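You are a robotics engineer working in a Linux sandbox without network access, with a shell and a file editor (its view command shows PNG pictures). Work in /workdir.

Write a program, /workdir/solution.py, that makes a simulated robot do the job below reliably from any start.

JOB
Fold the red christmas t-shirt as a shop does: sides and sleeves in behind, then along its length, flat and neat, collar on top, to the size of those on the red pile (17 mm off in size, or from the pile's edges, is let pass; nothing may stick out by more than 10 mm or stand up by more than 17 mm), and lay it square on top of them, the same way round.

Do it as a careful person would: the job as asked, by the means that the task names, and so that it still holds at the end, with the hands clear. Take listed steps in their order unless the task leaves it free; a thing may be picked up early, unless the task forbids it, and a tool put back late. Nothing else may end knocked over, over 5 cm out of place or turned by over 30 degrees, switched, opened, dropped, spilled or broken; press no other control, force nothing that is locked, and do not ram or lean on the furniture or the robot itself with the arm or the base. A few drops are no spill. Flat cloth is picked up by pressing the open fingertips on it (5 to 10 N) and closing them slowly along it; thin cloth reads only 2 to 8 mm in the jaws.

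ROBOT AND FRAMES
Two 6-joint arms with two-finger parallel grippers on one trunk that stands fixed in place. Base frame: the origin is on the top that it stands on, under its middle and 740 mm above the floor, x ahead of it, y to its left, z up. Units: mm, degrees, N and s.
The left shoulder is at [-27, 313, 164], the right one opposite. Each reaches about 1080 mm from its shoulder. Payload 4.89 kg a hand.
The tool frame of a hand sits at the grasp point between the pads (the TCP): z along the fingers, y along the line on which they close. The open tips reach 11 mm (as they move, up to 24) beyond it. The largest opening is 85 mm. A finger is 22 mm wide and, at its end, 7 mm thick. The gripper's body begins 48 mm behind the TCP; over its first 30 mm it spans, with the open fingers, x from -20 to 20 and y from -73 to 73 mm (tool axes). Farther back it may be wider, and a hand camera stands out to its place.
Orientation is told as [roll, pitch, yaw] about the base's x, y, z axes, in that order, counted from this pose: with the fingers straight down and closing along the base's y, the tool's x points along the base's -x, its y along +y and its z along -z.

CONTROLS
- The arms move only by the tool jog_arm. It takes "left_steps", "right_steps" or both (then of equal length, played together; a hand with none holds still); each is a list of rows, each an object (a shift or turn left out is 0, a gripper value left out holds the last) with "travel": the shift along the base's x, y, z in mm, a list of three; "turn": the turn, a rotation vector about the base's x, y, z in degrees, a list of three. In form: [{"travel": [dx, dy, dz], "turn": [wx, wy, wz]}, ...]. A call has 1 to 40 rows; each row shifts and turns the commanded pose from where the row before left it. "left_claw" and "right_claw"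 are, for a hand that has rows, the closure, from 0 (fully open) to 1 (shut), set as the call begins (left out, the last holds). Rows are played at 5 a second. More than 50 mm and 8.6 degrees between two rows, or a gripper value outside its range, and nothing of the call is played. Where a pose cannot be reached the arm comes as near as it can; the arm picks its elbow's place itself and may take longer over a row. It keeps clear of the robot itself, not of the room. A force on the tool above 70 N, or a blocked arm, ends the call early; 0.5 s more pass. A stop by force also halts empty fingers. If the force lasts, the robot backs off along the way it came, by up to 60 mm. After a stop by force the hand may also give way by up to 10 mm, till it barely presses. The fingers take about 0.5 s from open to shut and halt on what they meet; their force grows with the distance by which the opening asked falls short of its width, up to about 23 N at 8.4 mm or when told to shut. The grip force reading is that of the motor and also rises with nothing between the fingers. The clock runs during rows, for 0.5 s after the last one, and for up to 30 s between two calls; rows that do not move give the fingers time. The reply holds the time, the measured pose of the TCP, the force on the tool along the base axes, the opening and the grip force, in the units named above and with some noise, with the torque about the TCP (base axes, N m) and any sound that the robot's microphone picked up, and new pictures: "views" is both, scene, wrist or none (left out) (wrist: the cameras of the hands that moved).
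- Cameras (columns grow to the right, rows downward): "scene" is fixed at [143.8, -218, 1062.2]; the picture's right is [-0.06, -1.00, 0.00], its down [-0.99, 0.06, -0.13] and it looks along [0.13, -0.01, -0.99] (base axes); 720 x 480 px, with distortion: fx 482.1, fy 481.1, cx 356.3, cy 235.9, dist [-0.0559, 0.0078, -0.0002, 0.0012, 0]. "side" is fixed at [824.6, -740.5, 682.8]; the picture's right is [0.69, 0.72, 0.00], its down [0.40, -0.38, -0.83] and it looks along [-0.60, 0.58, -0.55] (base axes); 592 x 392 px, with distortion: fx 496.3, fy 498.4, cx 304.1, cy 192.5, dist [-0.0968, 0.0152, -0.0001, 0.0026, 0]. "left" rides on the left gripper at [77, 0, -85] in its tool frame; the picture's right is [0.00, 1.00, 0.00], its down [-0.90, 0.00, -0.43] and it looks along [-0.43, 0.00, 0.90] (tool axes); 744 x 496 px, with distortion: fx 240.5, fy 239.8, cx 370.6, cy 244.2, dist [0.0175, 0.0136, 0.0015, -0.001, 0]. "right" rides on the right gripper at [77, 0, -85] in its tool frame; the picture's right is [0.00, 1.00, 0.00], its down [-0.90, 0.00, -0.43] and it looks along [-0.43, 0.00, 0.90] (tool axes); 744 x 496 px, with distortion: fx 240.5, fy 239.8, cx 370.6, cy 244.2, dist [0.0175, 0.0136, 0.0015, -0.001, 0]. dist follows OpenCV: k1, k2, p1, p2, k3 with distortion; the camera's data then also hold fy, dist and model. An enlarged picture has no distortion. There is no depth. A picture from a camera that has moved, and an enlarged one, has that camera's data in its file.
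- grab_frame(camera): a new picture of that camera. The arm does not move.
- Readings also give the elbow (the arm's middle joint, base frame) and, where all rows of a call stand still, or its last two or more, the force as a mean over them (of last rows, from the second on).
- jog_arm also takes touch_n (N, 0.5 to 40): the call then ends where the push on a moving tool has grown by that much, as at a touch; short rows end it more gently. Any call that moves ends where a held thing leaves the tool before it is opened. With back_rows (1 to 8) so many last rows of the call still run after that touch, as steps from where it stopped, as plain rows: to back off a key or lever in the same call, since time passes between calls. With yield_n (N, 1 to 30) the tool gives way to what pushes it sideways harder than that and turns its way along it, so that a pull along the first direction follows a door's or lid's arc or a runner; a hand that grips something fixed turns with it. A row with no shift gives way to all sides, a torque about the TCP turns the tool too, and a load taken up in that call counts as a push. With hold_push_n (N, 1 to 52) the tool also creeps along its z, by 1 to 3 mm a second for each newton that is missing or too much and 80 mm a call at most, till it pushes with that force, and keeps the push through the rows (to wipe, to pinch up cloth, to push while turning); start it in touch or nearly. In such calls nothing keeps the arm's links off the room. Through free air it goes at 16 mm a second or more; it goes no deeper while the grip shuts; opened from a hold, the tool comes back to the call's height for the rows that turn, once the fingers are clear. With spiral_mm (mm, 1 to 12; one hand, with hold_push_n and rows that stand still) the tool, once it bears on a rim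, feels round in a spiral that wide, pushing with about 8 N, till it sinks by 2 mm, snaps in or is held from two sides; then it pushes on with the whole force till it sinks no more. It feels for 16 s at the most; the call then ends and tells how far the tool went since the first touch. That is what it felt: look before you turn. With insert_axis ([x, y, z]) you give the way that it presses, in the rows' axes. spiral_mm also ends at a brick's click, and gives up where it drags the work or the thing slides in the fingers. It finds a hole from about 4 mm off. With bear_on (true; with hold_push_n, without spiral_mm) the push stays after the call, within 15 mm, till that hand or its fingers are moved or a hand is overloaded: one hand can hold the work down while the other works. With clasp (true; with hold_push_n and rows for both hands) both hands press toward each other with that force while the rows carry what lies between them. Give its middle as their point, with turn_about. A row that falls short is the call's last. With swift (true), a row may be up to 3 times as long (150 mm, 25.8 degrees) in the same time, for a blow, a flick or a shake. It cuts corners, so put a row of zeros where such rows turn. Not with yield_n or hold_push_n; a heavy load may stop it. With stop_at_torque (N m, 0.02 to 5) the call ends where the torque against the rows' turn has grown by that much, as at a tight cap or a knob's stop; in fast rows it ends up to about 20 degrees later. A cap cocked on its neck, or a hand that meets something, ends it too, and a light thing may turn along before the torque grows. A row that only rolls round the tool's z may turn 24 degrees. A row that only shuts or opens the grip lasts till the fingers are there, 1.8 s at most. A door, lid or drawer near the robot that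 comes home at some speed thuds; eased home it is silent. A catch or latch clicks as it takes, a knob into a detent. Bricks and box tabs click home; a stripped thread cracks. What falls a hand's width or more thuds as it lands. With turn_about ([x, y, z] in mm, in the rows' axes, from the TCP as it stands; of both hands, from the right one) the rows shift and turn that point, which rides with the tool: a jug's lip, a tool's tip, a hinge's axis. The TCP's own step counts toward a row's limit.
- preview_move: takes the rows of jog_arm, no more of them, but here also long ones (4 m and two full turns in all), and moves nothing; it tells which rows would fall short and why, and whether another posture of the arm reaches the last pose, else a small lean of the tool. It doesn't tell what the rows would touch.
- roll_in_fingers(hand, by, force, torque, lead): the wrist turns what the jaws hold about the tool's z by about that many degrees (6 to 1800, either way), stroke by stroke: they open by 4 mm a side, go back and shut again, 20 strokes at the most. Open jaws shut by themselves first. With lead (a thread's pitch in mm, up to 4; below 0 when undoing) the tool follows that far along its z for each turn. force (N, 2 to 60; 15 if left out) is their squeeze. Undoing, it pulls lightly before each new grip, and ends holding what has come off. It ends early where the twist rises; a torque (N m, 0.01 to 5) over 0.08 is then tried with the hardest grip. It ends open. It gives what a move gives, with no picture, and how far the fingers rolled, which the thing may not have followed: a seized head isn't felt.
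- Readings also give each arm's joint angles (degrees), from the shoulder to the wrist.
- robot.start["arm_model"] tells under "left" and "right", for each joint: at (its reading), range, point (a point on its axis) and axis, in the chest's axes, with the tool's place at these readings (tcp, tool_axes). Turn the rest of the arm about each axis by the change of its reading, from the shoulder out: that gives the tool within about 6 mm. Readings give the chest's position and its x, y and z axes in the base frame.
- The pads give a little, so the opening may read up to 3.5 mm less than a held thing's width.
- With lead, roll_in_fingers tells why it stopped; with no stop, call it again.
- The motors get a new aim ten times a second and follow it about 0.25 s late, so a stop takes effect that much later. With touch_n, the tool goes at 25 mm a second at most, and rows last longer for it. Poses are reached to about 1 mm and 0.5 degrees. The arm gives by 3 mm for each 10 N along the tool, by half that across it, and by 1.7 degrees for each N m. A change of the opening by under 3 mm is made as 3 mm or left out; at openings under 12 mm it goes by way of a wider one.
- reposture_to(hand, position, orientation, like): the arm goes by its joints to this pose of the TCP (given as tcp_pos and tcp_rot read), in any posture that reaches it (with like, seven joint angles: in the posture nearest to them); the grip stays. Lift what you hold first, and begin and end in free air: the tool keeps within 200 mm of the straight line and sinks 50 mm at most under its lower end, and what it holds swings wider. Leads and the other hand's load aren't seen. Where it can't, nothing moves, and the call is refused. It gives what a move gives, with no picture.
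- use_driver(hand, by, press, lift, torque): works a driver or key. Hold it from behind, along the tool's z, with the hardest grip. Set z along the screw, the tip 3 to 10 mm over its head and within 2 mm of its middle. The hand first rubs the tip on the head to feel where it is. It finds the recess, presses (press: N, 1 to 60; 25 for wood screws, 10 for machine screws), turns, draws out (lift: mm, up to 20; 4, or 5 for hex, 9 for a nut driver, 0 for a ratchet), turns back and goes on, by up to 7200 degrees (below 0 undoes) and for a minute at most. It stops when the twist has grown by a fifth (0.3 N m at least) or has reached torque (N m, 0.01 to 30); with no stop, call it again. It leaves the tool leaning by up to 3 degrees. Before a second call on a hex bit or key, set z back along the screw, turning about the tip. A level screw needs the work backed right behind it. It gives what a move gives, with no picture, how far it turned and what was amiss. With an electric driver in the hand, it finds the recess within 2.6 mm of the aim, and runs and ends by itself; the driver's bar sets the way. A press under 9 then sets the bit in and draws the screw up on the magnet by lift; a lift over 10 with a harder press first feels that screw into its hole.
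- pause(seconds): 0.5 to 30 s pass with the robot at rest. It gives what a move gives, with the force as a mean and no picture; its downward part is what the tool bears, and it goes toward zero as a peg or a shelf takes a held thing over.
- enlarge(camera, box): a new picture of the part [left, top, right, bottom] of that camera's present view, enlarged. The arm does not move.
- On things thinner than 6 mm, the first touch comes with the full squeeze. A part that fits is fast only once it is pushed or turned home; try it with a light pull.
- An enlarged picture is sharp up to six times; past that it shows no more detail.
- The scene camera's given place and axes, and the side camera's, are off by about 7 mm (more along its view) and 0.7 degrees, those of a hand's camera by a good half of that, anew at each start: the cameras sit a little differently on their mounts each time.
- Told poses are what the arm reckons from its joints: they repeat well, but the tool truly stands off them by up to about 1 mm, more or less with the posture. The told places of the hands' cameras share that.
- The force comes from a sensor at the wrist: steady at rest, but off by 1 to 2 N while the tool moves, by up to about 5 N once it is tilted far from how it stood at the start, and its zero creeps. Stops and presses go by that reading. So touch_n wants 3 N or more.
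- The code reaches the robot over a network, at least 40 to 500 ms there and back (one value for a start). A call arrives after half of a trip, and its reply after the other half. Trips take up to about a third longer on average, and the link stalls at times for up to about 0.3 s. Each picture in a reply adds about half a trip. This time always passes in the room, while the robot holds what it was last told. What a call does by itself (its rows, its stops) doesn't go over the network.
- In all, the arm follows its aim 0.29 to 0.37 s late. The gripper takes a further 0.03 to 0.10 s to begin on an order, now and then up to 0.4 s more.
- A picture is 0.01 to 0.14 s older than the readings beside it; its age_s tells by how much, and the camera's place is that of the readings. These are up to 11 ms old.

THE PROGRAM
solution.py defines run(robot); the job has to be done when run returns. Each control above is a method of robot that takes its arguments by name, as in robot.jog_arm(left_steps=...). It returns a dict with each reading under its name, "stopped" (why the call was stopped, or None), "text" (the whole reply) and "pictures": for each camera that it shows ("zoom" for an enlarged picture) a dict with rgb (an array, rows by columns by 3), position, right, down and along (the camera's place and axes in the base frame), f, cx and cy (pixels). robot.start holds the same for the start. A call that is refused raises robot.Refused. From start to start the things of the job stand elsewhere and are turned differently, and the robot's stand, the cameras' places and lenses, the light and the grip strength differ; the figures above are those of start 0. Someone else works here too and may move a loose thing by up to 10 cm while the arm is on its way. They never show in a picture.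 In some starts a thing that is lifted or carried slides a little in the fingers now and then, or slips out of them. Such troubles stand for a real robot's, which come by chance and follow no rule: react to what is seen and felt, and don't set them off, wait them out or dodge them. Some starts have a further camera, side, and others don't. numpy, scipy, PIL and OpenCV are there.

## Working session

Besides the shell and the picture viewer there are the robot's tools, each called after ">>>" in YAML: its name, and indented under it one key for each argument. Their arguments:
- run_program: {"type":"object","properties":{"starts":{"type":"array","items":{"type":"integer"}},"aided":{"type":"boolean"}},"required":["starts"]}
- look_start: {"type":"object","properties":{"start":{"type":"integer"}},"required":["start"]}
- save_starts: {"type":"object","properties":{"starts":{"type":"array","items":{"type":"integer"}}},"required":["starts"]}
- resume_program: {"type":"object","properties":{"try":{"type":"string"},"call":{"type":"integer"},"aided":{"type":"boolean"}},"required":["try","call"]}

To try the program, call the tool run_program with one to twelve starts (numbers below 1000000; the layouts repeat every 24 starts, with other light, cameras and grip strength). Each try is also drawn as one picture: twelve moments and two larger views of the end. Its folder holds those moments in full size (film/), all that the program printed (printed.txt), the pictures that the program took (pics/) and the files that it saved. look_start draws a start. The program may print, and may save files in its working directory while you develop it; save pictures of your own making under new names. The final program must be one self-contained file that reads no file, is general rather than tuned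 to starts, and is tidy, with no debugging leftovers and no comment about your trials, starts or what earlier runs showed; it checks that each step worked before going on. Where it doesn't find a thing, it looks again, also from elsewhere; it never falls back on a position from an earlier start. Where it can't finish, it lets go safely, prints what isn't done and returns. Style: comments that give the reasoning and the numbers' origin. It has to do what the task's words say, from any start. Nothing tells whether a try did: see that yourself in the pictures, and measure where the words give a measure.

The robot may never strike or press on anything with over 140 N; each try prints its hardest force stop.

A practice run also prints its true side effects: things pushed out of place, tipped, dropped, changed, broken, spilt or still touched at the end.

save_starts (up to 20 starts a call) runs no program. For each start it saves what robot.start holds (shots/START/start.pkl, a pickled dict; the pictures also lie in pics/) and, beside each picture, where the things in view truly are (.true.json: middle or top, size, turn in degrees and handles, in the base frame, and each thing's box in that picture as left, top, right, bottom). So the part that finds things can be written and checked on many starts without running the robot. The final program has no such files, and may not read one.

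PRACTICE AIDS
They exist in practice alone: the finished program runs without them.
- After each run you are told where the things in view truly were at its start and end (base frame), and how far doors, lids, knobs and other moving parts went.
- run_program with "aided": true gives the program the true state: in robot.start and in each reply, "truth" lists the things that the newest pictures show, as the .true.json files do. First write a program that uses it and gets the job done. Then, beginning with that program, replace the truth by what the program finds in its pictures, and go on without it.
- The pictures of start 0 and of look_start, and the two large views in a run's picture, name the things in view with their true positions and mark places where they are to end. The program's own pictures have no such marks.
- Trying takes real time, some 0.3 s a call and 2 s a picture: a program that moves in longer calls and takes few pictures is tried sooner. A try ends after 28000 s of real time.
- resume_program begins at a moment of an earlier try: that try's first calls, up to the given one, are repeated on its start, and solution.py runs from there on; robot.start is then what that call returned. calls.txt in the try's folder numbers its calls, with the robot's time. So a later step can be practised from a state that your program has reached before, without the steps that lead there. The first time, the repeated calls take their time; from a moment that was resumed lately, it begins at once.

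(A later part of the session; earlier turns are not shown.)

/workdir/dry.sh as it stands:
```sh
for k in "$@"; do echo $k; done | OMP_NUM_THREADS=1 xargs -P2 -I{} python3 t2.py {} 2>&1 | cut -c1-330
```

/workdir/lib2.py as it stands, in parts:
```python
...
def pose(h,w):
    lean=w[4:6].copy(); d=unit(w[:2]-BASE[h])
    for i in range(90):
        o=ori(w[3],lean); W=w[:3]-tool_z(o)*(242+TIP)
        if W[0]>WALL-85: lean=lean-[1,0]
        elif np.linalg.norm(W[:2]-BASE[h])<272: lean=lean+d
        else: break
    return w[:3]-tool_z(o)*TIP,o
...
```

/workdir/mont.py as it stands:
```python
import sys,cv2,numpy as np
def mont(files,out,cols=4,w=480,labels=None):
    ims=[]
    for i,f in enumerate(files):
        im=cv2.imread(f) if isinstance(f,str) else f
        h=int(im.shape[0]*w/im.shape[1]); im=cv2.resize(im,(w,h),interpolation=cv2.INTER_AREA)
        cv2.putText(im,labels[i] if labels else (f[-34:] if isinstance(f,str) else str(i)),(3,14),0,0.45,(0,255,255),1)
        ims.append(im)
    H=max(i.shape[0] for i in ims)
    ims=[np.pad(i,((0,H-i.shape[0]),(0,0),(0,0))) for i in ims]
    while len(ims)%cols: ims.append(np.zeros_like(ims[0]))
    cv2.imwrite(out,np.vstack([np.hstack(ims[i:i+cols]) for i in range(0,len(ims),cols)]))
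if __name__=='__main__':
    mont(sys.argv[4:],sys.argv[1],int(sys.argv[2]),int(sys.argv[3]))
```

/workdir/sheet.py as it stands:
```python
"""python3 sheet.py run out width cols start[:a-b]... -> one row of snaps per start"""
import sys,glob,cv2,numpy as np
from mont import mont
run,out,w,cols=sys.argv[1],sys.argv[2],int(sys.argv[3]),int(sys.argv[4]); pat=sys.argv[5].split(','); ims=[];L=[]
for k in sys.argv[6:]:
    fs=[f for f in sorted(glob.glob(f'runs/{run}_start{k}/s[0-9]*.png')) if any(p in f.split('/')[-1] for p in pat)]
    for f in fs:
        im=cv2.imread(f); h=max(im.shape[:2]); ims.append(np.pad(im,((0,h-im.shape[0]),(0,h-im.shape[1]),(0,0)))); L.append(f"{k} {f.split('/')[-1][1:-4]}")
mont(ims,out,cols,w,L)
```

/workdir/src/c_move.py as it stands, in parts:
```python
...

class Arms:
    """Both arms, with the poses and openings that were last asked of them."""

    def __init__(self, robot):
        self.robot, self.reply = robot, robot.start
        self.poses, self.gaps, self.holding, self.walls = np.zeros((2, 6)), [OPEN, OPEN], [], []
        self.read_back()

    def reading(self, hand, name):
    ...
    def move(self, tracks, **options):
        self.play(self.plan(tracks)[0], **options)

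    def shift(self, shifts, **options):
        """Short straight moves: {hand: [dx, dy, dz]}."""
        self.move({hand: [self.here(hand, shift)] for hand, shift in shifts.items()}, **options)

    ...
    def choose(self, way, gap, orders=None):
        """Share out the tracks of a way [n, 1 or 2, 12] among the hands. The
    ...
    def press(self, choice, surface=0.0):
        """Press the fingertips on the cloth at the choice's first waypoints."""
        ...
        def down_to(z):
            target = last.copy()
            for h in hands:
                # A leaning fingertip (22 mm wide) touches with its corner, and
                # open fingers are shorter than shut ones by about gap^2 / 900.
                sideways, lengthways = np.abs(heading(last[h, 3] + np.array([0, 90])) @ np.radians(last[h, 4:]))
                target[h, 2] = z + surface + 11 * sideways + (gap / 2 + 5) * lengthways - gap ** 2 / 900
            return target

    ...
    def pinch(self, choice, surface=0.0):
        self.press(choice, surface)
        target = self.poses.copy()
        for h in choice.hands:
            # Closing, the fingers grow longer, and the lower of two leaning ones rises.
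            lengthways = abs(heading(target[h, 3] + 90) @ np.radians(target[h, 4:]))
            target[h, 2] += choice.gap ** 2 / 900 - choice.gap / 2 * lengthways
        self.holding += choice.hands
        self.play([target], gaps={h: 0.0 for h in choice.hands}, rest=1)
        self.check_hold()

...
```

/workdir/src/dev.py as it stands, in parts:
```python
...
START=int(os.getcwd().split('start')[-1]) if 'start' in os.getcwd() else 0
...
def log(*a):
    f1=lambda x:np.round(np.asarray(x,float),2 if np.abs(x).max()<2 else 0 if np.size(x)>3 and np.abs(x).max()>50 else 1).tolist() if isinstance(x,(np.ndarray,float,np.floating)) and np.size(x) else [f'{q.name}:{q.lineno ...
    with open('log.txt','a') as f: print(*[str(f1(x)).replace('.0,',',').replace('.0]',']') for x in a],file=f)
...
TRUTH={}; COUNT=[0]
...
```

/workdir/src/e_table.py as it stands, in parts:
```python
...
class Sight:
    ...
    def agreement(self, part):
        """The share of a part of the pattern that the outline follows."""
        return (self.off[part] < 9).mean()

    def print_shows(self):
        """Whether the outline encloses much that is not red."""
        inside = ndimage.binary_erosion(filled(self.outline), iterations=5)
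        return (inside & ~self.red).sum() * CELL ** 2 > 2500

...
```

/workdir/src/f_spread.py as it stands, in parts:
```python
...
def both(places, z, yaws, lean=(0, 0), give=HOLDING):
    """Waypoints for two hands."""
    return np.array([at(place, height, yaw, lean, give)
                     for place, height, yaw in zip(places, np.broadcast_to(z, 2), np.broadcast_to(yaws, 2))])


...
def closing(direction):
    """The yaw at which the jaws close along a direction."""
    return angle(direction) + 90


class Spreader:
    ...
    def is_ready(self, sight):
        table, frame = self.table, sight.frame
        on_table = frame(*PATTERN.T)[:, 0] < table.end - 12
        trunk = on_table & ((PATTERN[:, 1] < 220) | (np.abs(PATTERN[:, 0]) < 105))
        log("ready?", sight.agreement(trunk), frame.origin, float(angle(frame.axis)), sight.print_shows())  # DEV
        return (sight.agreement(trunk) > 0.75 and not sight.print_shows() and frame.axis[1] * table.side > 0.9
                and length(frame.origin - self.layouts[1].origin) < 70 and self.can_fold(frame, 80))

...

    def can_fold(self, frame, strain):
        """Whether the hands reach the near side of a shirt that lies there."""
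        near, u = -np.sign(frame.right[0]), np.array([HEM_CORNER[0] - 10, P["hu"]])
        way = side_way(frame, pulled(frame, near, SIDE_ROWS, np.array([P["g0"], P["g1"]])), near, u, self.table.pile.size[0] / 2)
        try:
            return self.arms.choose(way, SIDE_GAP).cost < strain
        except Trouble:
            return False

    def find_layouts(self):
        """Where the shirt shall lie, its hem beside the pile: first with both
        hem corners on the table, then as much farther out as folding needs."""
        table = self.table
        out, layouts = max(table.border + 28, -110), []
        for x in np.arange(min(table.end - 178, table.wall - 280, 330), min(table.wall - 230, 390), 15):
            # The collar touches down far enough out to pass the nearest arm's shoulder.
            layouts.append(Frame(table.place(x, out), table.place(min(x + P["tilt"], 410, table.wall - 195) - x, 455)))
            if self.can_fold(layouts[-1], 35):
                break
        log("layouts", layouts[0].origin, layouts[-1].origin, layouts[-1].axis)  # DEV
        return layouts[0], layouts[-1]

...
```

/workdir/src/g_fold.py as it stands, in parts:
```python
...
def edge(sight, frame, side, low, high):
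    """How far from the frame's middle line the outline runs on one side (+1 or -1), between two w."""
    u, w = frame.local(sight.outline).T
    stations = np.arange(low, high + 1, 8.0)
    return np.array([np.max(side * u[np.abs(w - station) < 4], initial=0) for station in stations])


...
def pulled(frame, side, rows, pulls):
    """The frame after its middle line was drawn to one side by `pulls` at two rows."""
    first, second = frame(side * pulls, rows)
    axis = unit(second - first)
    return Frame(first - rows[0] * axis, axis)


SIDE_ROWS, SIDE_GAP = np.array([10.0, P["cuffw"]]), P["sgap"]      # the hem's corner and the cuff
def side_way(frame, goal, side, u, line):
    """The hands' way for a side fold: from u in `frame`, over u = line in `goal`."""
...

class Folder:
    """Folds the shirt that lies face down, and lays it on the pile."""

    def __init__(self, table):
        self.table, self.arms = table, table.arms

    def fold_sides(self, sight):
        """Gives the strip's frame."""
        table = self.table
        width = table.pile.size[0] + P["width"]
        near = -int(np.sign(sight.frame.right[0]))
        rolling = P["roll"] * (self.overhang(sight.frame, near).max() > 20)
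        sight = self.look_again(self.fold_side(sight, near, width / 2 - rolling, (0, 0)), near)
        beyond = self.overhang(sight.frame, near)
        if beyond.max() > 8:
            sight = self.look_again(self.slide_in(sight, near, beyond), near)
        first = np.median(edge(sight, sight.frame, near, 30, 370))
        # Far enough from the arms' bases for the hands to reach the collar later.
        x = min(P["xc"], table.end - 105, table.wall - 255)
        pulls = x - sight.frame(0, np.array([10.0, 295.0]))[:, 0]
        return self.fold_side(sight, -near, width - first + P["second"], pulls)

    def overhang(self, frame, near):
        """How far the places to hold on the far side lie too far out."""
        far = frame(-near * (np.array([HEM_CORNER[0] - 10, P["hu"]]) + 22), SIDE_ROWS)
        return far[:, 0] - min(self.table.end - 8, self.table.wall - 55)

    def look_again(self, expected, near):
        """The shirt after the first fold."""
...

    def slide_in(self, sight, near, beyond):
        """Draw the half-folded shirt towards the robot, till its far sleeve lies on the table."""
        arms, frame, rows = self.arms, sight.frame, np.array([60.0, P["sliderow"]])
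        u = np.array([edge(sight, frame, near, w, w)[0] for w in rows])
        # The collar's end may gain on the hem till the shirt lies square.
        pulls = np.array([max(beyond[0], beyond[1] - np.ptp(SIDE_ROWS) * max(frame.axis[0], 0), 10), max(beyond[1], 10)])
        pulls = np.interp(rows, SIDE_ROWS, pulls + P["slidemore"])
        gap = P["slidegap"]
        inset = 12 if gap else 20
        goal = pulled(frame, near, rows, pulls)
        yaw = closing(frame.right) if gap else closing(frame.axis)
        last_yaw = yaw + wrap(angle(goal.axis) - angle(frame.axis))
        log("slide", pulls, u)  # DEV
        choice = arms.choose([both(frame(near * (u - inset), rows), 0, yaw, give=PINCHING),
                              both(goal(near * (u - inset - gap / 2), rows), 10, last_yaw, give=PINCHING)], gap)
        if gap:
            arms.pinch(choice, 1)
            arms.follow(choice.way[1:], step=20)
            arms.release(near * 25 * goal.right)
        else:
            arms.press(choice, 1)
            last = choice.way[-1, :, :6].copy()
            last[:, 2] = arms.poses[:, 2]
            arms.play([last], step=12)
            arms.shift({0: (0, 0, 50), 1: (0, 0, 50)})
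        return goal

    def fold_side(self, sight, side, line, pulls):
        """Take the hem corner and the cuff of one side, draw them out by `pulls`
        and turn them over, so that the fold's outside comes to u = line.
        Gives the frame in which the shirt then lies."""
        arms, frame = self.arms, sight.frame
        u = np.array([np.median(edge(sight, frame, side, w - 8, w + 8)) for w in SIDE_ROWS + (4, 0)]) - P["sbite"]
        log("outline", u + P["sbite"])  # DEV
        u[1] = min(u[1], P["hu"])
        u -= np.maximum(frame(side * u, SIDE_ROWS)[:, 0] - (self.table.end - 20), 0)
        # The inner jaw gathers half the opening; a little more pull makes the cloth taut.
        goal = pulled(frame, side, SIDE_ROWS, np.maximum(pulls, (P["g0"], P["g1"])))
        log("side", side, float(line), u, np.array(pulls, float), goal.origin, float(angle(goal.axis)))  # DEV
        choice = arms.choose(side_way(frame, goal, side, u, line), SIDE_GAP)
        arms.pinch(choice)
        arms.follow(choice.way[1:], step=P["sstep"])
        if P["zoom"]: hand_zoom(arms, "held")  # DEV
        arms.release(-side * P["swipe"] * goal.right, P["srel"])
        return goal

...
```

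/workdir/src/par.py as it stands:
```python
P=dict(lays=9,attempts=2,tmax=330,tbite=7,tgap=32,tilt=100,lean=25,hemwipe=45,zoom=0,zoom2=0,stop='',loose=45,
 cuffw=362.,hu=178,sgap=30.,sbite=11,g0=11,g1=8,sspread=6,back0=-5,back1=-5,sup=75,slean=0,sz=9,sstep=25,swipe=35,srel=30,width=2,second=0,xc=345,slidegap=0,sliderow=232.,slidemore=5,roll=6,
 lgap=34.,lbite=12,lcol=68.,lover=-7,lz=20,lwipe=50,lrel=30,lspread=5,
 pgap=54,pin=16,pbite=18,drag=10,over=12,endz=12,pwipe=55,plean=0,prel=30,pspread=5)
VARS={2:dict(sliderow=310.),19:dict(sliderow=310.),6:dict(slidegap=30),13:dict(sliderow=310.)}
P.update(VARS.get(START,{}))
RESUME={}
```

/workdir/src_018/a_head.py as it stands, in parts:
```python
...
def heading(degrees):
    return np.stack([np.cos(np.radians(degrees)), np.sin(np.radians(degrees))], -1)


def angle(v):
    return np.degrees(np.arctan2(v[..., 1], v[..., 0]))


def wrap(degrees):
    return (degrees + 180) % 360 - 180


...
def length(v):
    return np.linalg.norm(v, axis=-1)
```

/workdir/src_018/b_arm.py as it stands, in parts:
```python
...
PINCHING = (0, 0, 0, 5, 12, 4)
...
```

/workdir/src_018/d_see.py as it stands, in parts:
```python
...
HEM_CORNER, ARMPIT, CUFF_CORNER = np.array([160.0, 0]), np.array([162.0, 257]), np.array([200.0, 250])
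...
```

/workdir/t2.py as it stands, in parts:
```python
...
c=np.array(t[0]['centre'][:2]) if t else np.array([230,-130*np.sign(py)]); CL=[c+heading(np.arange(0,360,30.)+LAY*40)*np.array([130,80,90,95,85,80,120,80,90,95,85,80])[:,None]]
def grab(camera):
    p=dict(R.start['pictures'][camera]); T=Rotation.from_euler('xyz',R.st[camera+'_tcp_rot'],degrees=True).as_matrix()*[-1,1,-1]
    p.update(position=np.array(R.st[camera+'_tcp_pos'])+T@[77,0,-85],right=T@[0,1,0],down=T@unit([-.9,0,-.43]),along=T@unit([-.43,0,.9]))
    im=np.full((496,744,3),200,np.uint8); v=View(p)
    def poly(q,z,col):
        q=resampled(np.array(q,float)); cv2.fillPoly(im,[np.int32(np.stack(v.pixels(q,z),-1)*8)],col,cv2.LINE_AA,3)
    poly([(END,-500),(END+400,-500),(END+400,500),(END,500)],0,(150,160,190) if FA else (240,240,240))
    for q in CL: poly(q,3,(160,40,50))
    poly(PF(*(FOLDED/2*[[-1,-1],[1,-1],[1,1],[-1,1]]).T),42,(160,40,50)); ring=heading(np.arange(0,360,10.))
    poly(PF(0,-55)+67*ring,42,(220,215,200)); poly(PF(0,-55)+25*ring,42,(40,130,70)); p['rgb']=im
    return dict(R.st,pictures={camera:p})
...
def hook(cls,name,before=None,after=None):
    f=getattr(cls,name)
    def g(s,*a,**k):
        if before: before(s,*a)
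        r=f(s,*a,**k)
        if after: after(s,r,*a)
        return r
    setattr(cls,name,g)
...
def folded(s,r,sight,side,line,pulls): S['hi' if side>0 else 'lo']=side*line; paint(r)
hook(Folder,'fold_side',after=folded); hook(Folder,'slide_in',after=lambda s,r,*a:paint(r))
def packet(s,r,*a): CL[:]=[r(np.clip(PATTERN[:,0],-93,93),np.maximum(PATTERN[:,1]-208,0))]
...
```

```bash
cd /workdir; python3 - <<'E'
def sub(f,a,b,n=1):
    s=open(f).read(); assert s.count(a)>=1,(f,a); open(f,'w').write(s.replace(a,b) if n==0 else s.replace(a,b,n))
sub('t2.py',"def grab(camera):\n","def grab(camera):\n    if camera=='scene': return {}\n")
sub('t2.py',"hook(Folder,'slide_in',","hook(Folder,'slide',")
f='src/f_spread.py'; s=open(f).read()
i=s.index('    def can_fold('); j=s.index('    def find_layouts')
s=s[:i]+s[j:]
s=s.replace('''        return (sight.agreement(trunk) > 0.75 and not sight.print_shows() and frame.axis[1] * table.side > 0.9
                and length(frame.origin - self.layouts[1].origin) < 70 and self.can_fold(frame, 80))''',
'''        off = length(frame.origin - self.layouts[1].origin)
        return (sight.agreement(trunk) > 0.75 and not sight.print_shows() and frame.axis[1] * table.side > 0.9
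                and (off < 25 or off < 70 and can_fold(table, frame, 50)))''')
s=s.replace('self.can_fold(layouts[-1], 35)','can_fold(table, layouts[-1], 30)')
open(f,'w').write(s)
g='src/g_fold.py'; s=open(g).read()
s=s.replace('''class Folder:''','''def can_fold(table, frame, strain):
    """Whether the hands reach the near side of a shirt that lies there."""
    near, u = -np.sign(frame.right[0]), np.array([HEM_CORNER[0] - 10, P["hu"]])
    way = side_way(frame, pulled(frame, near, SIDE_ROWS, np.array([P["g0"], P["g1"]])), near, u, table.pile.size[0] / 2)
    try:
        return table.arms.choose(way, SIDE_GAP).cost < strain
    except Trouble:
        return False


class Folder:''')
i=s.index('    def slide_in('); j=s.index('    def fold_side(')
s=s[:i]+'''    def slide_out(self, sight, near):
        """Draw the flat shirt away from the robot, if its near side is out of reach."""
        table, frame, rows = self.table, sight.frame, np.array([60.0, 350.0])
        for pull in (0, 20, 40, 60, 80):
            pulls = np.array([0.3, 1]) * pull
            if can_fold(table, pulled(frame, -near, rows, pulls), 50 if pull == 0 else 30):
                break
        if pull == 0:
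            return sight
        u = np.minimum(min(table.end - 20, table.wall - 70) - frame(0, rows)[:, 0] - pulls, 130)
        return self.look_again(self.slide(frame, -near, u, rows, pulls), near)

    def slide_in(self, sight, near):
        """Draw the half-folded shirt towards the robot, if its far side is out of reach."""
        frame, rows, beyond = sight.frame, np.array([60.0, P["sliderow"]]), self.overhang(sight.frame, near)
        if beyond.max() < 8:
            return sight
        # The collar's end may gain on the hem till the shirt lies square.
        pulls = np.maximum([max(beyond[0], beyond[1] - np.ptp(SIDE_ROWS) * max(frame.axis[0], 0)), beyond[1]], 10)
        u = np.array([edge(sight, frame, near, w, w)[0] for w in rows]) - 20
        return self.look_again(self.slide(frame, near, u, rows, np.interp(rows, SIDE_ROWS, pulls + P["slidemore"])), near)

    def slide(self, frame, side, u, rows, pulls):
        """Press the shut fingers on two places and draw the shirt along. Gives its new frame."""
        arms, goal = self.arms, pulled(frame, side, rows, pulls)
        yaw, turn = closing(frame.axis), wrap(angle(goal.axis) - angle(frame.axis))
        log("slide", side, pulls, u)  # DEV
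        choice = arms.choose([both(frame(side * u, rows), 0, yaw, give=PINCHING),
                              both(goal(side * u, rows), 0, yaw + turn, give=PINCHING)], 0)
        arms.press(choice, 1)
        last = choice.way[-1].copy()
        last[:, 2] = arms.poses[:, 2] + [lowest(pose, 0) for pose in last] - [lowest(pose, 0) for pose in arms.poses]
        arms.move({h: [last[h]] for h in (0, 1)}, step=12)
        arms.shift({0: (0, 0, 50), 1: (0, 0, 50)})
        return goal

'''+s[j:]
s=s.replace('''        beyond = self.overhang(sight.frame, near)
        if beyond.max() > 8:
            sight = self.look_again(self.slide_in(sight, near, beyond), near)
''','''        sight = self.slide_in(sight, near)
''')
s=s.replace('''        rolling = P["roll"]''','''        sight = self.slide_out(sight, near)
        rolling = P["roll"]''')
open(g,'w').write(s)
c='src/c_move.py'
sub(c,'''                # A leaning fingertip (22 mm wide) touches with its corner, and
                # open fingers are shorter than shut ones by about gap^2 / 900.
                sideways, lengthways = np.abs(heading(last[h, 3] + np.array([0, 90])) @ np.radians(last[h, 4:]))
                target[h, 2] = z + surface + 11 * sideways + (gap / 2 + 5) * lengthways - gap ** 2 / 900
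''','''                target[h, 2] = z + surface + lowest(last[h], gap)
''')
sub(c,'''            # Closing, the fingers grow longer, and the lower of two leaning ones rises.
            lengthways = abs(heading(target[h, 3] + 90) @ np.radians(target[h, 4:]))
            target[h, 2] += choice.gap ** 2 / 900 - choice.gap / 2 * lengthways
''','''            target[h, 2] += lowest(target[h], 0) - lowest(target[h], choice.gap)
''')
sub(c,'''class Arms:''','''def lowest(pose, gap):
    """The z of a pose at which its fingers touch the table. A leaning fingertip
    (22 mm wide) touches with its corner, and open fingers are shorter than
    shut ones by about gap^2 / 900."""
    sideways, lengthways = np.abs(heading(pose[3] + np.array([0, 90])) @ np.radians(pose[4:6]))
    return 11 * sideways + (gap / 2 + 5) * lengthways - gap ** 2 / 900


class Arms:''')
E
sed -i 's/,6:dict(slidegap=30)//' src/par.py
sed -i 's/| cut -c1-330/| grep -E "^([0-9]+ t|EXC|Trou|  File|[A-Za-z]+Error)" | cut -c1-400/' dry.sh
sh build.sh; sh dry.sh 1 4 13 7 0 18
```

```text
1 t 220.4 real 36.5 34.7 ['96.6 [01] ', '42.8 [01] ', '25.6 [10] ', '2.2 [1]', '0.0 [0]', '49.6 [01]', '13.9 [10]', '104.2 [01] ', '12.6 [01]', '10.3 [10]', '26.9 [10] ', '27.2 [10] ', '1.77 [01] ', '0.5 [01]', '1.74 [01]', '16.0 [01]'] layouts [270.5, 25.9] [300.5, 25.9] [0.21, -0.98]
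4 t 220.6 real 39.8 38.0 ['57.9 [01] ', '35.1 [10] ', '22.3 [10] ', '1.82 [1]', '0.01 [0]', '66.8 [01]', '20.2 [10]', '14.3 [01]', '13.0 [10]', '22.9 [10] ', '23.2 [10] ', '4.6 [01]', '0.5 [01]', '3.9 [01]', '14.7 [01] '] layouts [228.5, 32.6] [303.5, 32.6] [0.21, -0.98]
7 t 215.4 real 38.2 36.2 ['74.4 [01] ', '30.7 [01] ', '25.3 [01] ', '0.04 [1]', '0.0 [0]', '71.7 [01]', '17.2 [10]', '16.8 [01]', '12.9 [10]', '114.1 [10]', '26.5 [01] ', '26.4 [01] ', '5.2 [01] ', '0.5 [01]', '1.8 [01]', '6.5 [10] '] layouts [270.5, -7.1] [315.5, -7.1] [0.2, -0.98]
13 t 234.9 real 41.6 40.1 ['154.3 [01]', '86.3 [10]', '0.48 [0]', '0.01 [1]', '94.2 [01]', '18.1 [10]', '18.1 [01]', '19.0 [10]', '85.1 [10]', '36.5 [10] ', '27.3 [01] ', '0.03 [10] ', '27.6 [01] ', '3.1 [10] ', '4.7 [10]', '3.7 [01]', '38.7 [10]'] layouts [264, -24.5] [309, -24.5] [0.09, 1]
18 t 198.9 real 22.8 22.4 ['23.9 [10] ', '45.2 [0]', '0.0 [1]', '63.0 [01]', '9.9 [10]', '24.2 [10] ', '24.1 [10] ', '0.5 [10] ', '2.9 [10]', '1.79 [01]', '42.6 [10]'] layouts [316.5, -45.3] [316.5, -45.3] [0.18, 0.98]
0 t 200.0 real 25.8 25.5 ['31.6 [01] ', '27.0 [10] ', '1.53 [1]', '0.0 [0]', '58.1 [01]', '11.7 [10]', '32.2 [01] ', '31.9 [01] ', '0.54 [01]', '0.5 [01]', '1.95 [01]', '41.5 [01]'] layouts [270.5, 58.7] [285.5, 58.7] [0.21, -0.98]
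```

>>> run_program:
  starts: [0,1,2,4,7,8,9,13,19,20,23,14]
  aided: true

```text
start 0: the program ran to its end; ended at 219 s after 136 calls; force stops 1, the hardest at 85 N; side effects: none; picture: runs/019_start0/film.png
truly, at the start (base frame, mm): red christmas t-shirt middle [228.0, -138.0, 26.0], its own corners (two of the hem, then the upper outer ends) [[211.0, -130.0, 1.0], [241.0, -189.0, 1.0], [260.0, -227.0, 5.0], [167.0, -60.0, 1.0]], the middle of its top edge [220.0, -252.0, 1.0], 24% lying open
truly, at the end (base frame, mm): red christmas t-shirt middle [336.0, -148.0, -8.0], its own corners (two of the hem, then the upper outer ends) [[131.0, 35.0, 11.0], [429.0, 87.0, 8.0], [468.0, -198.0, -139.0], [170.0, -290.0, 14.0]], the middle of its top edge [401.0, -334.0, 2.0], 83% lying open; folded red t-shirt middle [128.0, 219.0, 31.0], turned 116.0 degrees; folded red t-shirt middle [121.0, 214.0, 10.0], turned 114.0 degrees
Trouble: a move ended early: out of reach
Trouble: a move ended early: stopped in row 33 (right hand): the force on the tool passed its limit at 85 N (the readings are from after the stop) (hand on the other arm); the commanded pose is now the measured one

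start 1: the program ran to its end; ended at 194 s after 118 calls; force stops 0; side effects: none; picture: runs/019_start1/film.png
truly, at the start (base frame, mm): red christmas t-shirt middle [124.0, -143.0, 26.0], its own corners (two of the hem, then the upper outer ends) [[105.0, -142.0, 1.0], [155.0, -186.0, 1.0], [187.0, -214.0, 5.0], [39.0, -93.0, 1.0]], the middle of its top edge [160.0, -252.0, 1.0], 24% lying open
truly, at the end (base frame, mm): red christmas t-shirt middle [330.0, -194.0, 31.0], its own corners (two of the hem, then the upper outer ends) [[296.0, -80.0, 2.0], [363.0, -211.0, 6.0], [456.0, -228.0, -3.0], [295.0, -184.0, 1.0]], the middle of its top edge [331.0, -248.0, 9.0], 21% lying open; folded red t-shirt middle [186.0, 177.0, 10.0], turned 111.0 degrees; folded red t-shirt middle [194.0, 184.0, 31.0], turned 114.0 degrees
Trouble: a move ended early: out of reach
Trouble: a hand holds no cloth

start 2: the program ran to its end; ended at 365 s after 235 calls; force stops 0; side effects: none; picture: runs/019_start2/film.png
truly, at the start (base frame, mm): red christmas t-shirt middle [160.0, -120.0, 26.0], its own corners (two of the hem, then the upper outer ends) [[141.0, -122.0, 1.0], [196.0, -160.0, 1.0], [231.0, -183.0, 5.0], [69.0, -82.0, 1.0]], the middle of its top edge [209.0, -225.0, 1.0], 24% lying open; folded red t-shirt middle [264.0, 175.0, 31.0], turned 86.0 degrees; folded red t-shirt middle [254.0, 176.0, 10.0], turned 83.0 degrees
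truly, at the end (base frame, mm): red christmas t-shirt middle [276.0, 160.0, 57.0], its own corners (two of the hem, then the upper outer ends) [[206.0, 144.0, 43.0], [292.0, 68.0, 14.0], [246.0, 287.0, 34.0], [230.0, 149.0, 54.0]], the middle of its top edge [156.0, 185.0, 53.0], 28% lying open; folded red t-shirt middle [264.0, 175.0, 31.0], turned 86.0 degrees; folded red t-shirt middle [254.0, 176.0, 10.0], turned 83.0 degrees
Trouble: a hand holds no cloth

start 4: the program ran to its end; ended at 194 s after 120 calls; force stops 1, the hardest at 70 N; side effects: xmas tee is still touched; picture: runs/019_start4/film.png
truly, at the start (base frame, mm): red christmas t-shirt middle [137.0, -179.0, 26.0], its own corners (two of the hem, then the upper outer ends) [[121.0, -167.0, 1.0], [138.0, -232.0, 1.0], [149.0, -273.0, 5.0], [94.0, -90.0, 1.0]], the middle of its top edge [105.0, -289.0, 1.0], 24% lying open; folded red t-shirt middle [217.0, 195.0, 31.0], turned 62.0 degrees; folded red t-shirt middle [208.0, 191.0, 10.0], turned 59.0 degrees
truly, at the end (base frame, mm): red christmas t-shirt middle [721.0, 103.0, 215.0], its own corners (two of the hem, then the upper outer ends) [[724.0, 119.0, 301.0], [769.0, 99.0, 357.0], [649.0, 81.0, 104.0], [653.0, 177.0, 93.0]], the middle of its top edge [740.0, 78.0, 81.0], 13% lying open
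Trouble: a hand holds no cloth
solution.py:779: RuntimeWarning: Mean of empty slice.
  return (self.off[part] < 9).mean()
  ret = ret.dtype.type(ret / rcount)
Trouble: no tip of the shirt is in reach

start 7: the program ran to its end; ended at 532 s after 302 calls; force stops 0; side effects: none; picture: runs/019_start7/film.png
truly, at the start (base frame, mm): red christmas t-shirt middle [176.0, -181.0, 26.0], its own corners (two of the hem, then the upper outer ends) [[158.0, -178.0, 1.0], [201.0, -229.0, 1.0], [228.0, -261.0, 5.0], [99.0, -120.0, 1.0]], the middle of its top edge [196.0, -295.0, 1.0], 24% lying open; folded red t-shirt middle [218.0, 152.0, 31.0], turned 65.0 degrees; folded red t-shirt middle [209.0, 148.0, 10.0], turned 62.0 degrees
truly, at the end (base frame, mm): red christmas t-shirt middle [329.0, -220.0, -7.0], its own corners (two of the hem, then the upper outer ends) [[142.0, -39.0, 10.0], [424.0, 32.0, 6.0], [466.0, -263.0, -137.0], [141.0, -383.0, 14.0]], the middle of its top edge [388.0, -411.0, 2.0], 86% lying open; folded red t-shirt middle [209.0, 148.0, 10.0], turned 62.0 degrees; folded red t-shirt middle [218.0, 152.0, 31.0], turned 65.0 degrees
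Trouble: the shirt's tail is not to be seen
Trouble: a hand holds no cloth

start 8: the program ran to its end; ended at 322 s after 192 calls; force stops 0; side effects: xmas tee is still touched; picture: runs/019_start8/film.png
truly, at the start (base frame, mm): red christmas t-shirt middle [227.0, 110.0, 26.0], its own corners (two of the hem, then the upper outer ends) [[243.0, 100.0, 1.0], [221.0, 163.0, 1.0], [206.0, 202.0, 5.0], [278.0, 25.0, 1.0]], the middle of its top edge [248.0, 223.0, 1.0], 24% lying open
truly, at the end (base frame, mm): red christmas t-shirt middle [109.0, -187.0, 55.0], its own corners (two of the hem, then the upper outer ends) [[24.0, -242.0, 81.0], [140.0, -312.0, 56.0], [-35.0, -130.0, 1.0], [156.0, -180.0, 49.0]], the middle of its top edge [207.0, -117.0, 37.0], 30% lying open; folded red t-shirt middle [150.0, -210.0, 31.0], turned -94.0 degrees; folded red t-shirt middle [160.0, -210.0, 10.0], turned -97.0 degrees

start 9: the program ran to its end; ended at 584 s after 350 calls; force stops 0; side effects: none; picture: runs/019_start9/film.png
truly, at the start (base frame, mm): red christmas t-shirt middle [218.0, 116.0, 26.0], its own corners (two of the hem, then the upper outer ends) [[235.0, 108.0, 1.0], [206.0, 168.0, 1.0], [188.0, 206.0, 5.0], [277.0, 37.0, 1.0]], the middle of its top edge [228.0, 231.0, 1.0], 24% lying open
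truly, at the end (base frame, mm): red christmas t-shirt middle [267.0, 82.0, 7.0], its own corners (two of the hem, then the upper outer ends) [[460.0, 229.0, 2.0], [420.0, -60.0, 8.0], [198.0, -68.0, 43.0], [191.0, 233.0, 23.0]], the middle of its top edge [261.0, 72.0, 6.0], 66% lying open; folded red t-shirt middle [132.0, -235.0, 31.0], turned -91.0 degrees; folded red t-shirt middle [141.0, -232.0, 10.0], turned -93.0 degrees
Trouble: the hands can't reach there
Trouble: the shirt does not come to lie flat

start 13: the program ran to its end; ended at 360 s after 198 calls; force stops 0; side effects: none; picture: runs/019_start13/film.png
truly, at the start (base frame, mm): red christmas t-shirt middle [123.0, 162.0, 26.0], its own corners (two of the hem, then the upper outer ends) [[139.0, 152.0, 1.0], [116.0, 215.0, 1.0], [101.0, 254.0, 5.0], [175.0, 78.0, 1.0]], the middle of its top edge [143.0, 275.0, 1.0], 24% lying open; folded red t-shirt middle [176.0, -175.0, 31.0], turned -72.0 degrees; folded red t-shirt middle [185.0, -165.0, 10.0], turned -74.0 degrees
truly, at the end (base frame, mm): red christmas t-shirt middle [361.0, 207.0, 5.0], its own corners (two of the hem, then the upper outer ends) [[446.0, -45.0, 8.0], [173.0, 19.0, 16.0], [237.0, 371.0, 12.0], [529.0, 263.0, 1.0]], the middle of its top edge [406.0, 403.0, 2.0], 89% lying open; folded red t-shirt middle [176.0, -175.0, 31.0], turned -72.0 degrees; folded red t-shirt middle [185.0, -165.0, 10.0], turned -74.0 degrees
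Trouble: a move ended early: stopped in row 5 (left hand): the held thing left the tool; the commanded pose is now the measured one

start 19: the program ran to its end; ended at 311 s after 173 calls; force stops 0; side effects: none; picture: runs/019_start19/film.png
truly, at the start (base frame, mm): red christmas t-shirt middle [165.0, -84.0, 26.0], its own corners (two of the hem, then the upper outer ends) [[148.0, -74.0, 1.0], [172.0, -137.0, 1.0], [187.0, -176.0, 5.0], [112.0, 0.0, 1.0]], the middle of its top edge [146.0, -197.0, 1.0], 24% lying open; folded red t-shirt middle [297.0, 217.0, 31.0], turned 88.0 degrees; folded red t-shirt middle [287.0, 216.0, 10.0], turned 85.0 degrees
truly, at the end (base frame, mm): red christmas t-shirt middle [330.0, -120.0, -8.0], its own corners (two of the hem, then the upper outer ends) [[126.0, 54.0, 12.0], [418.0, 99.0, 25.0], [463.0, -153.0, -144.0], [156.0, -285.0, 15.0]], the middle of its top edge [406.0, -304.0, 2.0], 85% lying open; folded red t-shirt middle [297.0, 217.0, 31.0], turned 88.0 degrees; folded red t-shirt middle [287.0, 216.0, 10.0], turned 85.0 degrees
Trouble: a hand holds no cloth
Trouble: a move ended early: out of reach

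start 20: the program ran to its end; ended at 282 s after 170 calls; force stops 0; side effects: none; picture: runs/019_start20/film.png
truly, at the start (base frame, mm): red christmas t-shirt middle [243.0, 8.0, 26.0], its own corners (two of the hem, then the upper outer ends) [[260.0, 0.0, 1.0], [228.0, 59.0, 1.0], [208.0, 96.0, 5.0], [306.0, -68.0, 1.0]], the middle of its top edge [247.0, 123.0, 1.0], 24% lying open; folded red t-shirt middle [264.0, -224.0, 31.0], turned -70.0 degrees; folded red t-shirt middle [272.0, -215.0, 10.0], turned -72.0 degrees
truly, at the end (base frame, mm): red christmas t-shirt middle [256.0, -226.0, 54.0], its own corners (two of the hem, then the upper outer ends) [[338.0, -167.0, 56.0], [342.0, -243.0, 54.0], [265.0, -220.0, 51.0], [266.0, -152.0, 58.0]], the middle of its top edge [347.0, -174.0, 59.0], 27% lying open; folded red t-shirt middle [264.0, -224.0, 31.0], turned -70.0 degrees; folded red t-shirt middle [272.0, -215.0, 10.0], turned -72.0 degrees

start 23: the program ran to its end; ended at 284 s after 152 calls; force stops 0; side effects: none; picture: runs/019_start23/film.png
truly, at the start (base frame, mm): red christmas t-shirt middle [208.0, 193.0, 26.0], its own corners (two of the hem, then the upper outer ends) [[224.0, 184.0, 1.0], [199.0, 246.0, 1.0], [183.0, 285.0, 5.0], [262.0, 110.0, 1.0]], the middle of its top edge [225.0, 307.0, 1.0], 24% lying open; folded red t-shirt middle [264.0, -119.0, 31.0], turned -109.0 degrees; folded red t-shirt middle [273.0, -117.0, 10.0], turned -111.0 degrees
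truly, at the end (base frame, mm): red christmas t-shirt middle [362.0, 256.0, 4.0], its own corners (two of the hem, then the upper outer ends) [[470.0, 5.0, 2.0], [176.0, 66.0, 7.0], [168.0, 411.0, 9.0], [548.0, 323.0, 2.0]], the middle of its top edge [409.0, 448.0, 2.0], 93% lying open; folded red t-shirt middle [264.0, -119.0, 31.0], turned -109.0 degrees; folded red t-shirt middle [273.0, -117.0, 10.0], turned -111.0 degrees
Trouble: a move ended early: out of reach
Trouble: a hand holds no cloth

start 14: the program ran to its end; ended at 329 s after 164 calls; force stops 0; side effects: none; picture: runs/019_start14/film.png
truly, at the start (base frame, mm): red christmas t-shirt middle [238.0, 142.0, 26.0], its own corners (two of the hem, then the upper outer ends) [[257.0, 142.0, 1.0], [204.0, 183.0, 1.0], [170.0, 208.0, 5.0], [327.0, 99.0, 1.0]], the middle of its top edge [194.0, 248.0, 1.0], 24% lying open; folded red t-shirt middle [251.0, -272.0, 31.0], turned -74.0 degrees; folded red t-shirt middle [261.0, -261.0, 10.0], turned -76.0 degrees
truly, at the end (base frame, mm): red christmas t-shirt middle [236.0, -276.0, 56.0], its own corners (two of the hem, then the upper outer ends) [[311.0, -211.0, 52.0], [322.0, -281.0, 51.0], [256.0, -296.0, 64.0], [269.0, -279.0, 62.0]], the middle of its top edge [340.0, -250.0, 45.0], 28% lying open; folded red t-shirt middle [252.0, -272.0, 31.0], turned -74.0 degrees; folded red t-shirt middle [261.0, -261.0, 10.0], turned -76.0 degrees
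```

```bash
cd /workdir; cat > tr.sh <<'E'
# sh tr.sh RUN START [before]
grep -vE "^(    T|snap|   shirt/look|TRUTH)" runs/$1_start$2/log.txt | grep -B${3:-6} "^TROUBLE\|^EXC" | cut -c1-${4:-230}
E
for k in 0 1 23 19; do echo == $k; sh tr.sh 019 $k 6; done; grep -h "^calib" runs/019*/log.txt | cut -c1-40
```

```text
== 0
choice 15.8 [1, 0] 10
    preview left hand would fall short: row 22, 23, 25 (row 22: the arm would meet the other arm; short by 4.0 mm and 0.0 degrees; another posture of the arm reaches the last pose)
    preview left hand would fall short: row 23, 24, 26 (row 23: the arm would meet the other arm; short by 4.0 mm and 0.0 degrees; another posture of the arm reaches the last pose)
    preview left hand would fall short: row 27, 28 (row 27: the arm would meet the other arm; short by 11.0 mm and 0.0 degrees; another posture of the arm reaches the last pose)
   pinch/press 197.6 | [209,-322,8,-74,22,1] F[0,0,0] 29.5/0 | [141,25,1,-72,-5,6] F[1,0,1] 29.9/0
    ! ['right hand out of reach, approached as far as the arm can: row 26 (row 26: the arm would meet the other arm; short by 11.0 mm and 5.0 degrees)']
TROUBLE a move ended early: out of reach ['fold_side:1362', 'pinch:431', 'press:420', 'play:348']
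--
side 1 86.2 [149, 178] [0, 0] [271.5, 72.1] -73.7
choice 15.5 [1, 0] 10
    preview left hand would fall short: row 22, 23, 25 (row 22: the arm would meet the other arm; short by 5.0 mm and 0.0 degrees; another posture of the arm reaches the last pose)
    preview left hand would fall short: row 23, 24, 26 (row 23: the arm would meet the other arm; short by 5.0 mm and 0.0 degrees; another posture of the arm reaches the last pose)
   pinch/press 218.5 | [210,-322,5,-74,13,-6] F[0,2,0] 29.5/0 | [142,25,3,-74,-10,1] F[0,-1,1] 30.2/0
    ! ['stopped in row 33 (right hand): the force on the tool passed its limit at 85 N (the readings are from after the stop) (hand on the other arm); the commanded pose is now the measured one']
TROUBLE a move ended early: stopped in row 33 (right hand): the force on the tool passed its limit at 85 N (the readings are from after the stop) (hand on the other arm); the commanded pose is now the measured one ['fold_side:1362
== 1
   lay_towards_robot/release 98.0 | [240,9,72,-90,0,0] F[0,0,0] 24.8/0 | [240,-321,72,90,18,3] F[-1,0,0] 24.8/0
ready? 0.23 [8.7, -39.2] -36.6 False
spread 0.32 [True, False, True, True] False
choice 11.9 [0, 1] 4
   pinch/press 108.4 | [414,-51,-1,-51,0,0] F[0,0,0] 35.6/0 | [215,-363,7,121,20,-21] F[-1,0,0] 36.0/0
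    ! ["right hand out of reach, approached as far as the arm can: row 21 (row 21: the arm would meet the robot's body; short by 10.0 mm and 1.0 degrees)"]
TROUBLE a move ended early: out of reach ['lay_by_sleeves:1122', 'pinch:431', 'press:420', 'play:348']
--
   spread/lay_by_tail 177.3 | [380,462,260,0,0,0] F[0,0,-1] 24.8/0 | [352,-441,260,-90,4,0] F[0,0,0] 2.3/32
   lay_by_tail/look 181.6 | [424,-101,280,0,15,0] F[0,0,0] 85.1/0 | [352,-441,260,-90,4,0] F[0,1,-1] 2.3/32
tail [299.5, -86.1] [0.12, -0.99]
choice 0.04 [0] 2
   pinch/press 184.8 | [300,-93,-1,7,0,0] F[-1,0,8] 32.7/1 | [351,-441,261,-90,4,0] F[0,0,0] 2.3/31
   lay_by_tail/pinch 185.9 | [300,-93,0,7,0,0] F[-1,-2,8] 0.0/26 | [351,-441,261,-90,4,0] F[0,1,0] 2.3/32
TROUBLE a hand holds no cloth ['spread:1023', 'lay_by_tail:1100', 'pinch:437', 'check_hold:442']
== 23
choice 22.3 [1, 0] 10
outline [163.1, 195.3]
side -1 92.1 [152.1, 178] [0, 0] [312.9, 31.2] 79.0
choice 22.3 [1, 0] 10
   pinch/press 257.3 | [215,418,8,-101,16,24] F[-1,1,0] 30.4/0 | [176,67,-1,79,0,1] F[1,0,0] 30.4/0
    ! ["left hand out of reach, approached as far as the arm can: row 21 (row 21: the arm would meet the robot's body; short by 12.0 mm and 1.0 degrees)"]
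TROUBLE a move ended early: out of reach ['fold_side:1362', 'pinch:431', 'press:420', 'play:348']
--
side -1 92.1 [151.6, 178] [0, 0] [314.5, 31.9] 79.0
choice 21.4 [1, 0] 10
    preview left hand would fall short: row 15, 16, 17, 18, 19 (row 15: the arm would meet the robot's body; short by 21.0 mm and 5.0 degrees; another posture of the arm reaches the last pose)
   pinch/press 277.6 | [216,418,9,-101,18,26] F[-1,1,4] 30.4/0 | [178,67,-1,79,0,0] F[0,-2,8] 30.4/1
   pinch/press 278.6 | [216,418,8,-101,18,26] F[-1,0,8] 30.7/0 | [178,67,-1,79,0,0] F[0,-2,7] 30.4/0
   fold_side/pinch 279.9 | [216,418,6,-101,18,26] F[0,2,6] 0.0/32 | [178,67,0,79,0,0] F[2,-1,7] 2.3/40
TROUBLE a hand holds no cloth ['fold_sides:1291', 'fold_side:1362', 'pinch:437', 'check_hold:442']
== 19
side 1 85.9 [149.9, 178] [0, 0] [257.1, 95.5] -73.6
choice 16.5 [0, 1] 10
   pinch/press 174.8 | [126,48,-1,106,1,-1] F[0,2,7] 30.4/1 | [196,-298,8,-74,3,28] F[-1,-1,4] 30.4/0
   pinch/press 175.9 | [126,48,-1,106,1,-1] F[-1,2,7] 30.4/1 | [196,-298,6,-74,3,28] F[-1,-1,5] 30.8/0
   fold_side/pinch 177.2 | [126,48,0,106,1,-1] F[1,0,6] 2.0/37 | [196,-298,5,-74,3,28] F[1,-1,7] 1.2/0
   fold_side/follow 181.1 | [229,77,9,106,0,0] F[-1,1,0] 2.0/37 | [357,-259,9,-74,4,2] F[0,0,1] 0.0/30
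TROUBLE a hand holds no cloth ['fold_sides:1291', 'fold_side:1363', 'follow:447', 'check_hold:442']
--
    preview left hand would fall short: row 22 (row 22: the arm would meet the other arm; short by 8.0 mm and 0.0 degrees; another posture of the arm reaches the last pose)
    preview left hand would fall short: row 22, 24 (row 22: the arm would meet the other arm; short by 15.0 mm and 0.0 degrees; another posture of the arm reaches the last pose)
right hand would fall short: row 24, 25 (row 24: the arm would meet the other arm; s
    preview left hand would fall short: row 37 (row 37: the arm would meet the other arm; short by 8.0 mm and 0.0 degrees; another posture of the arm reaches the last pose)
   pinch/press 307.1 | [213,-299,8,-71,22,-4] F[-2,1,2] 29.9/0 | [131,45,0,-75,-2,2] F[0,0,1] 29.9/0
    ! ['right hand out of reach, approached as far as the arm can: row 25 (row 25: the arm would meet the other arm; short by 12.0 mm and 5.0 degrees)']
TROUBLE a move ended early: out of reach ['fold_side:1362', 'pinch:431', 'press:420', 'play:348']
calib 6 [181, 243, 39, -1, 2, -3, -0, 0,
calib 8 [247, 207, 32, -0, 2, -2, -0, 0,
calib 8 [122, -193, 35, -1, 1, 2, -0, 0,
calib 4 [196, -288, 37, -1, 1, 0, -0, -0
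calib 8 [353, 215, 37, -2, 1, 5, 0, -0, 
calib 8 [320, 172, 37, -2, 3, -0, -0, -0
calib 8 [209, -243, 34, 1, 1, -1, -0, 0,
calib 8 [209, -102, 37, -2, -1, 2, 0, 0,
calib 8 [268, 166, 31, 2, -1, -9, 0, 0, 
calib 8 [269, 127, 34, -1, 1, -1, -0, -0
calib 7 [88, -202, 40, -0, -1, 3, 0, 0, 
calib 5 [77, -227, 30, 3, 1, 2, -0, -0, 
```

```bash
cd /workdir; for k in 2 4 7 9 13; do echo == $k; sh tr.sh 019 $k 5 200; done; grep -h "^TRUTH" runs/019_start20/log.txt | cut -c1-1500
```

```text
== 2
   pinch/press 157.6 | [274,-76,-1,6,0,0] F[-1,0,6] 32.4/0 | [351,-421,259,-90,4,0] F[1,0,0] 1.1/20
   lay_by_tail/pinch 158.7 | [274,-76,0,6,0,0] F[0,-1,6] 2.5/22 | [351,-421,259,-90,4,0] F[0,0,0] 1.1/19
   lay_by_tail/follow 162.3 | [400,75,380,90,0,0] F[-1,-1,-1] 2.5/22 | [400,-349,380,-90,0,0] F[0,0,-1] 1.1/21
   lay_by_tail/stretch 165.4 | [400,133,380,90,0,0] F[0,0,-1] 2.5/22 | [400,-407,380,-90,0,0] F[1,0,0] 0.0/14
    ! ['stopped in row 8 (right hand): the held thing left the tool; the commanded pose is now the measured one']
TROUBLE a hand holds no cloth ['spread:1023', 'lay_by_tail:1107', 'stretch:455', 'check_hold:442']
== 4
   pinch/press 167.6 | [312,-367,3,-4,-5,2] F[1,0,14] 33.3/4 | [303,-439,260,-91,23,6] F[-1,0,-16] 2.3/43
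   pinch/press 168.6 | [312,-367,5,-4,-5,2] F[1,0,14] 33.3/4 | [303,-439,260,-91,23,6] F[-1,0,-15] 2.3/43
   pinch/press 169.6 | [312,-367,7,-4,-5,2] F[1,0,13] 33.3/4 | [303,-439,260,-91,23,6] F[0,0,-14] 2.3/43
   pinch/press 170.6 | [312,-367,9,-4,-5,2] F[1,0,12] 33.3/3 | [303,-439,260,-91,23,6] F[-1,0,-14] 2.3/43
   lay_by_tail/pinch 172.0 | [312,-367,9,-4,-5,2] F[1,0,15] 0.0/32 | [303,-439,260,-91,23,6] F[0,0,-17] 2.3/42
TROUBLE a hand holds no cloth ['spread:1023', 'lay_by_tail:1100', 'pinch:437', 'check_hold:442']
--
   <module>/set_down 176.6 | [314,-372,48,-4,-1,28] F[0,0,0] 0.0/33 | [376,-449,93,-96,25,5] F[0,-1,0] 1.3/41
   set_down/release 178.4 | [314,-372,48,-4,-1,28] F[1,0,0] 29.9/0 | [376,-449,93,-96,25,5] F[0,0,0] 30.4/0
   set_down/release 180.1 | [314,-372,98,-4,-1,28] F[1,0,-1] 29.9/0 | [376,-449,143,-96,25,5] F[0,0,-1] 30.4/0
ready? nan [589.9, 380] -42.5 False
spread 0.0 [False, False, False, False] False
TROUBLE no tip of the shirt is in reach ['job:1470', 'spread:1023', 'lay_by_tail:1085']
== 7
tip [344.7, -120] [-1, -0.03]
   pinch/press 237.4 | [380,462,260,0,0,0] F[0,1,0] 25.2/0 | [333,-120,0,-88,0,0] F[1,-1,6] 40.0/1
   lay_by_tail/pinch 238.7 | [380,462,260,0,0,0] F[0,1,0] 25.2/0 | [333,-120,2,-88,0,0] F[-1,0,6] 4.5/25
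   spread/lay_by_tail 245.1 | [380,462,260,0,0,0] F[0,1,0] 25.2/0 | [352,-477,260,-90,3,0] F[0,0,-1] 4.5/25
   lay_by_tail/look 249.5 | [424,-137,280,0,15,0] F[-1,1,0] 85.1/0 | [352,-477,260,-90,3,0] F[1,0,-1] 4.5/24
TROUBLE the shirt's tail is not to be seen ['job:1470', 'spread:1023', 'lay_by_tail:1097']
--
   pinch/press 523.1 | [141,-49,-2,-76,0,-1] F[-2,2,8] 30.5/1 | [203,-396,10,106,27,-20] F[1,1,5] 30.5/0
   pinch/press 524.2 | [141,-49,-2,-76,0,-1] F[-1,3,8] 30.5/1 | [203,-396,9,106,27,-20] F[1,1,5] 30.8/0
   pinch/press 525.3 | [141,-49,-1,-76,0,-1] F[-2,2,6] 30.0/0 | [203,-396,8,106,27,-20] F[1,0,5] 31.1/0
   pinch/press 526.4 | [141,-49,-2,-76,0,-1] F[-1,2,6] 30.0/1 | [203,-396,7,106,27,-20] F[1,0,5] 31.6/0
   fold_side/pinch 527.6 | [141,-49,-1,-76,0,-1] F[1,2,5] 2.5/24 | [203,-396,3,106,27,-20] F[-3,0,16] 0.0/20
TROUBLE a hand holds no cloth ['fold_sides:1291', 'fold_side:1362', 'pinch:437', 'check_hold:442']
== 9
   fold_length/release 293.4 | [303,245,20,-5,-1,1] F[-1,0,0] 30.4/0 | [443,233,20,175,0,0] F[0,0,0] 29.9/0
   fold_length/release 295.8 | [307,294,70,-5,1,0] F[-1,0,0] 30.4/0 | [448,282,70,175,0,0] F[0,0,0] 30.4/0
   measure_pile/look 302.5 | [380,462,260,-5,1,0] F[0,0,-1] 30.4/0 | [269,-221,300,0,19,1] F[0,0,0] 85.1/0
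pile [137, -226.1] -89.2 [181, 223] 29.8 [75.8, -226.3] [-0.6, -61.2]
packet [202.1, 224.2] [[1, 209], [5, 198]] [100, 99, 99, 100, 101, 99] [99, 100, 99, 99, 99, 98]
TROUBLE the hands can't reach there ['job:1477', 'lay_on_pile:1432', 'choose:399']
--
span 419.6
   lay_towards_robot/follow 578.5 | [185,246,22,-90,20,-11] F[-1,0,1] 3.2/38 | [185,-84,22,90,0,0] F[0,0,0] 3.2/38
laid 200.0 486.5 87.5
   lay_towards_robot/release 579.7 | [185,246,22,-90,20,-11] F[-1,0,1] 25.3/0 | [185,-84,22,90,0,0] F[0,0,0] 25.3/0
   lay_towards_robot/release 581.4 | [185,246,72,-90,20,-11] F[-2,0,0] 25.3/0 | [185,-84,72,90,0,0] F[0,0,0] 25.3/0
TROUBLE the shirt does not come to lie flat ['job:1470', 'spread:1024']
== 13
    preview left hand would fall short: row 16, 17, 18, 19, 20 (row 16: the arm would meet the robot's body; short by 6.0 mm and 1.0 degrees; another posture of the arm reaches the last pose)
   pinch/press 352.7 | [226,376,8,-102,18,18] F[-1,-1,6] 30.0/0 | [183,25,-1,-102,1,1] F[-1,-3,8] 30.4/1
   fold_side/pinch 354.6 | [226,376,5,-102,18,18] F[-1,0,7] 1.6/0 | [183,25,0,-102,1,1] F[0,0,8] 2.4/34
   fold_side/follow 356.6 | [393,346,9,-103,3,1] F[0,0,0] 0.0/28 | [282,4,9,-103,0,0] F[0,0,-1] 2.4/34
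    ! ['stopped in row 5 (left hand): the held thing left the tool; the commanded pose is now the measured one']
TROUBLE a move ended early: stopped in row 5 (left hand): the held thing left the tool; the commanded pose is now the measured one ['fold_side:1363', 'follow:446', 'move:351', 'play:348']
TRUTH [{'name': 'red christmas t-shirt', 'centre': [256, -226, 54], 'corners': [[139, -172, 51], [201, -352, 49], [381, -281, 52], [325, -108, 42]], 'top_z': 75, 'own_corners': [[338, -167, 56], [342, -243, 54], [265, -220, 51], [266, -152, 58]], 'lies_open': 0.27, 'neck': [347, -174, 59]}, {'name': 'folded red t-shirt', 'centre': [264, -224, 31], 'size': [189, 229, 21], 'yaw': -70, 'tilt': 0, 'foot_top_z': [21, 42]}, {'name': 'folded red t-shirt', 'centre': [272, -215, 10], 'size': [189, 229, 21], 'yaw': -72, 'tilt': 0, 'foot_top_z': [-2, 22]}]
```

```bash
cd /workdir; python3 sheet.py 019 v/m.png 260 7 half,strip,packet,hang,final 2 8 20 14
```

```text
(no output)
```

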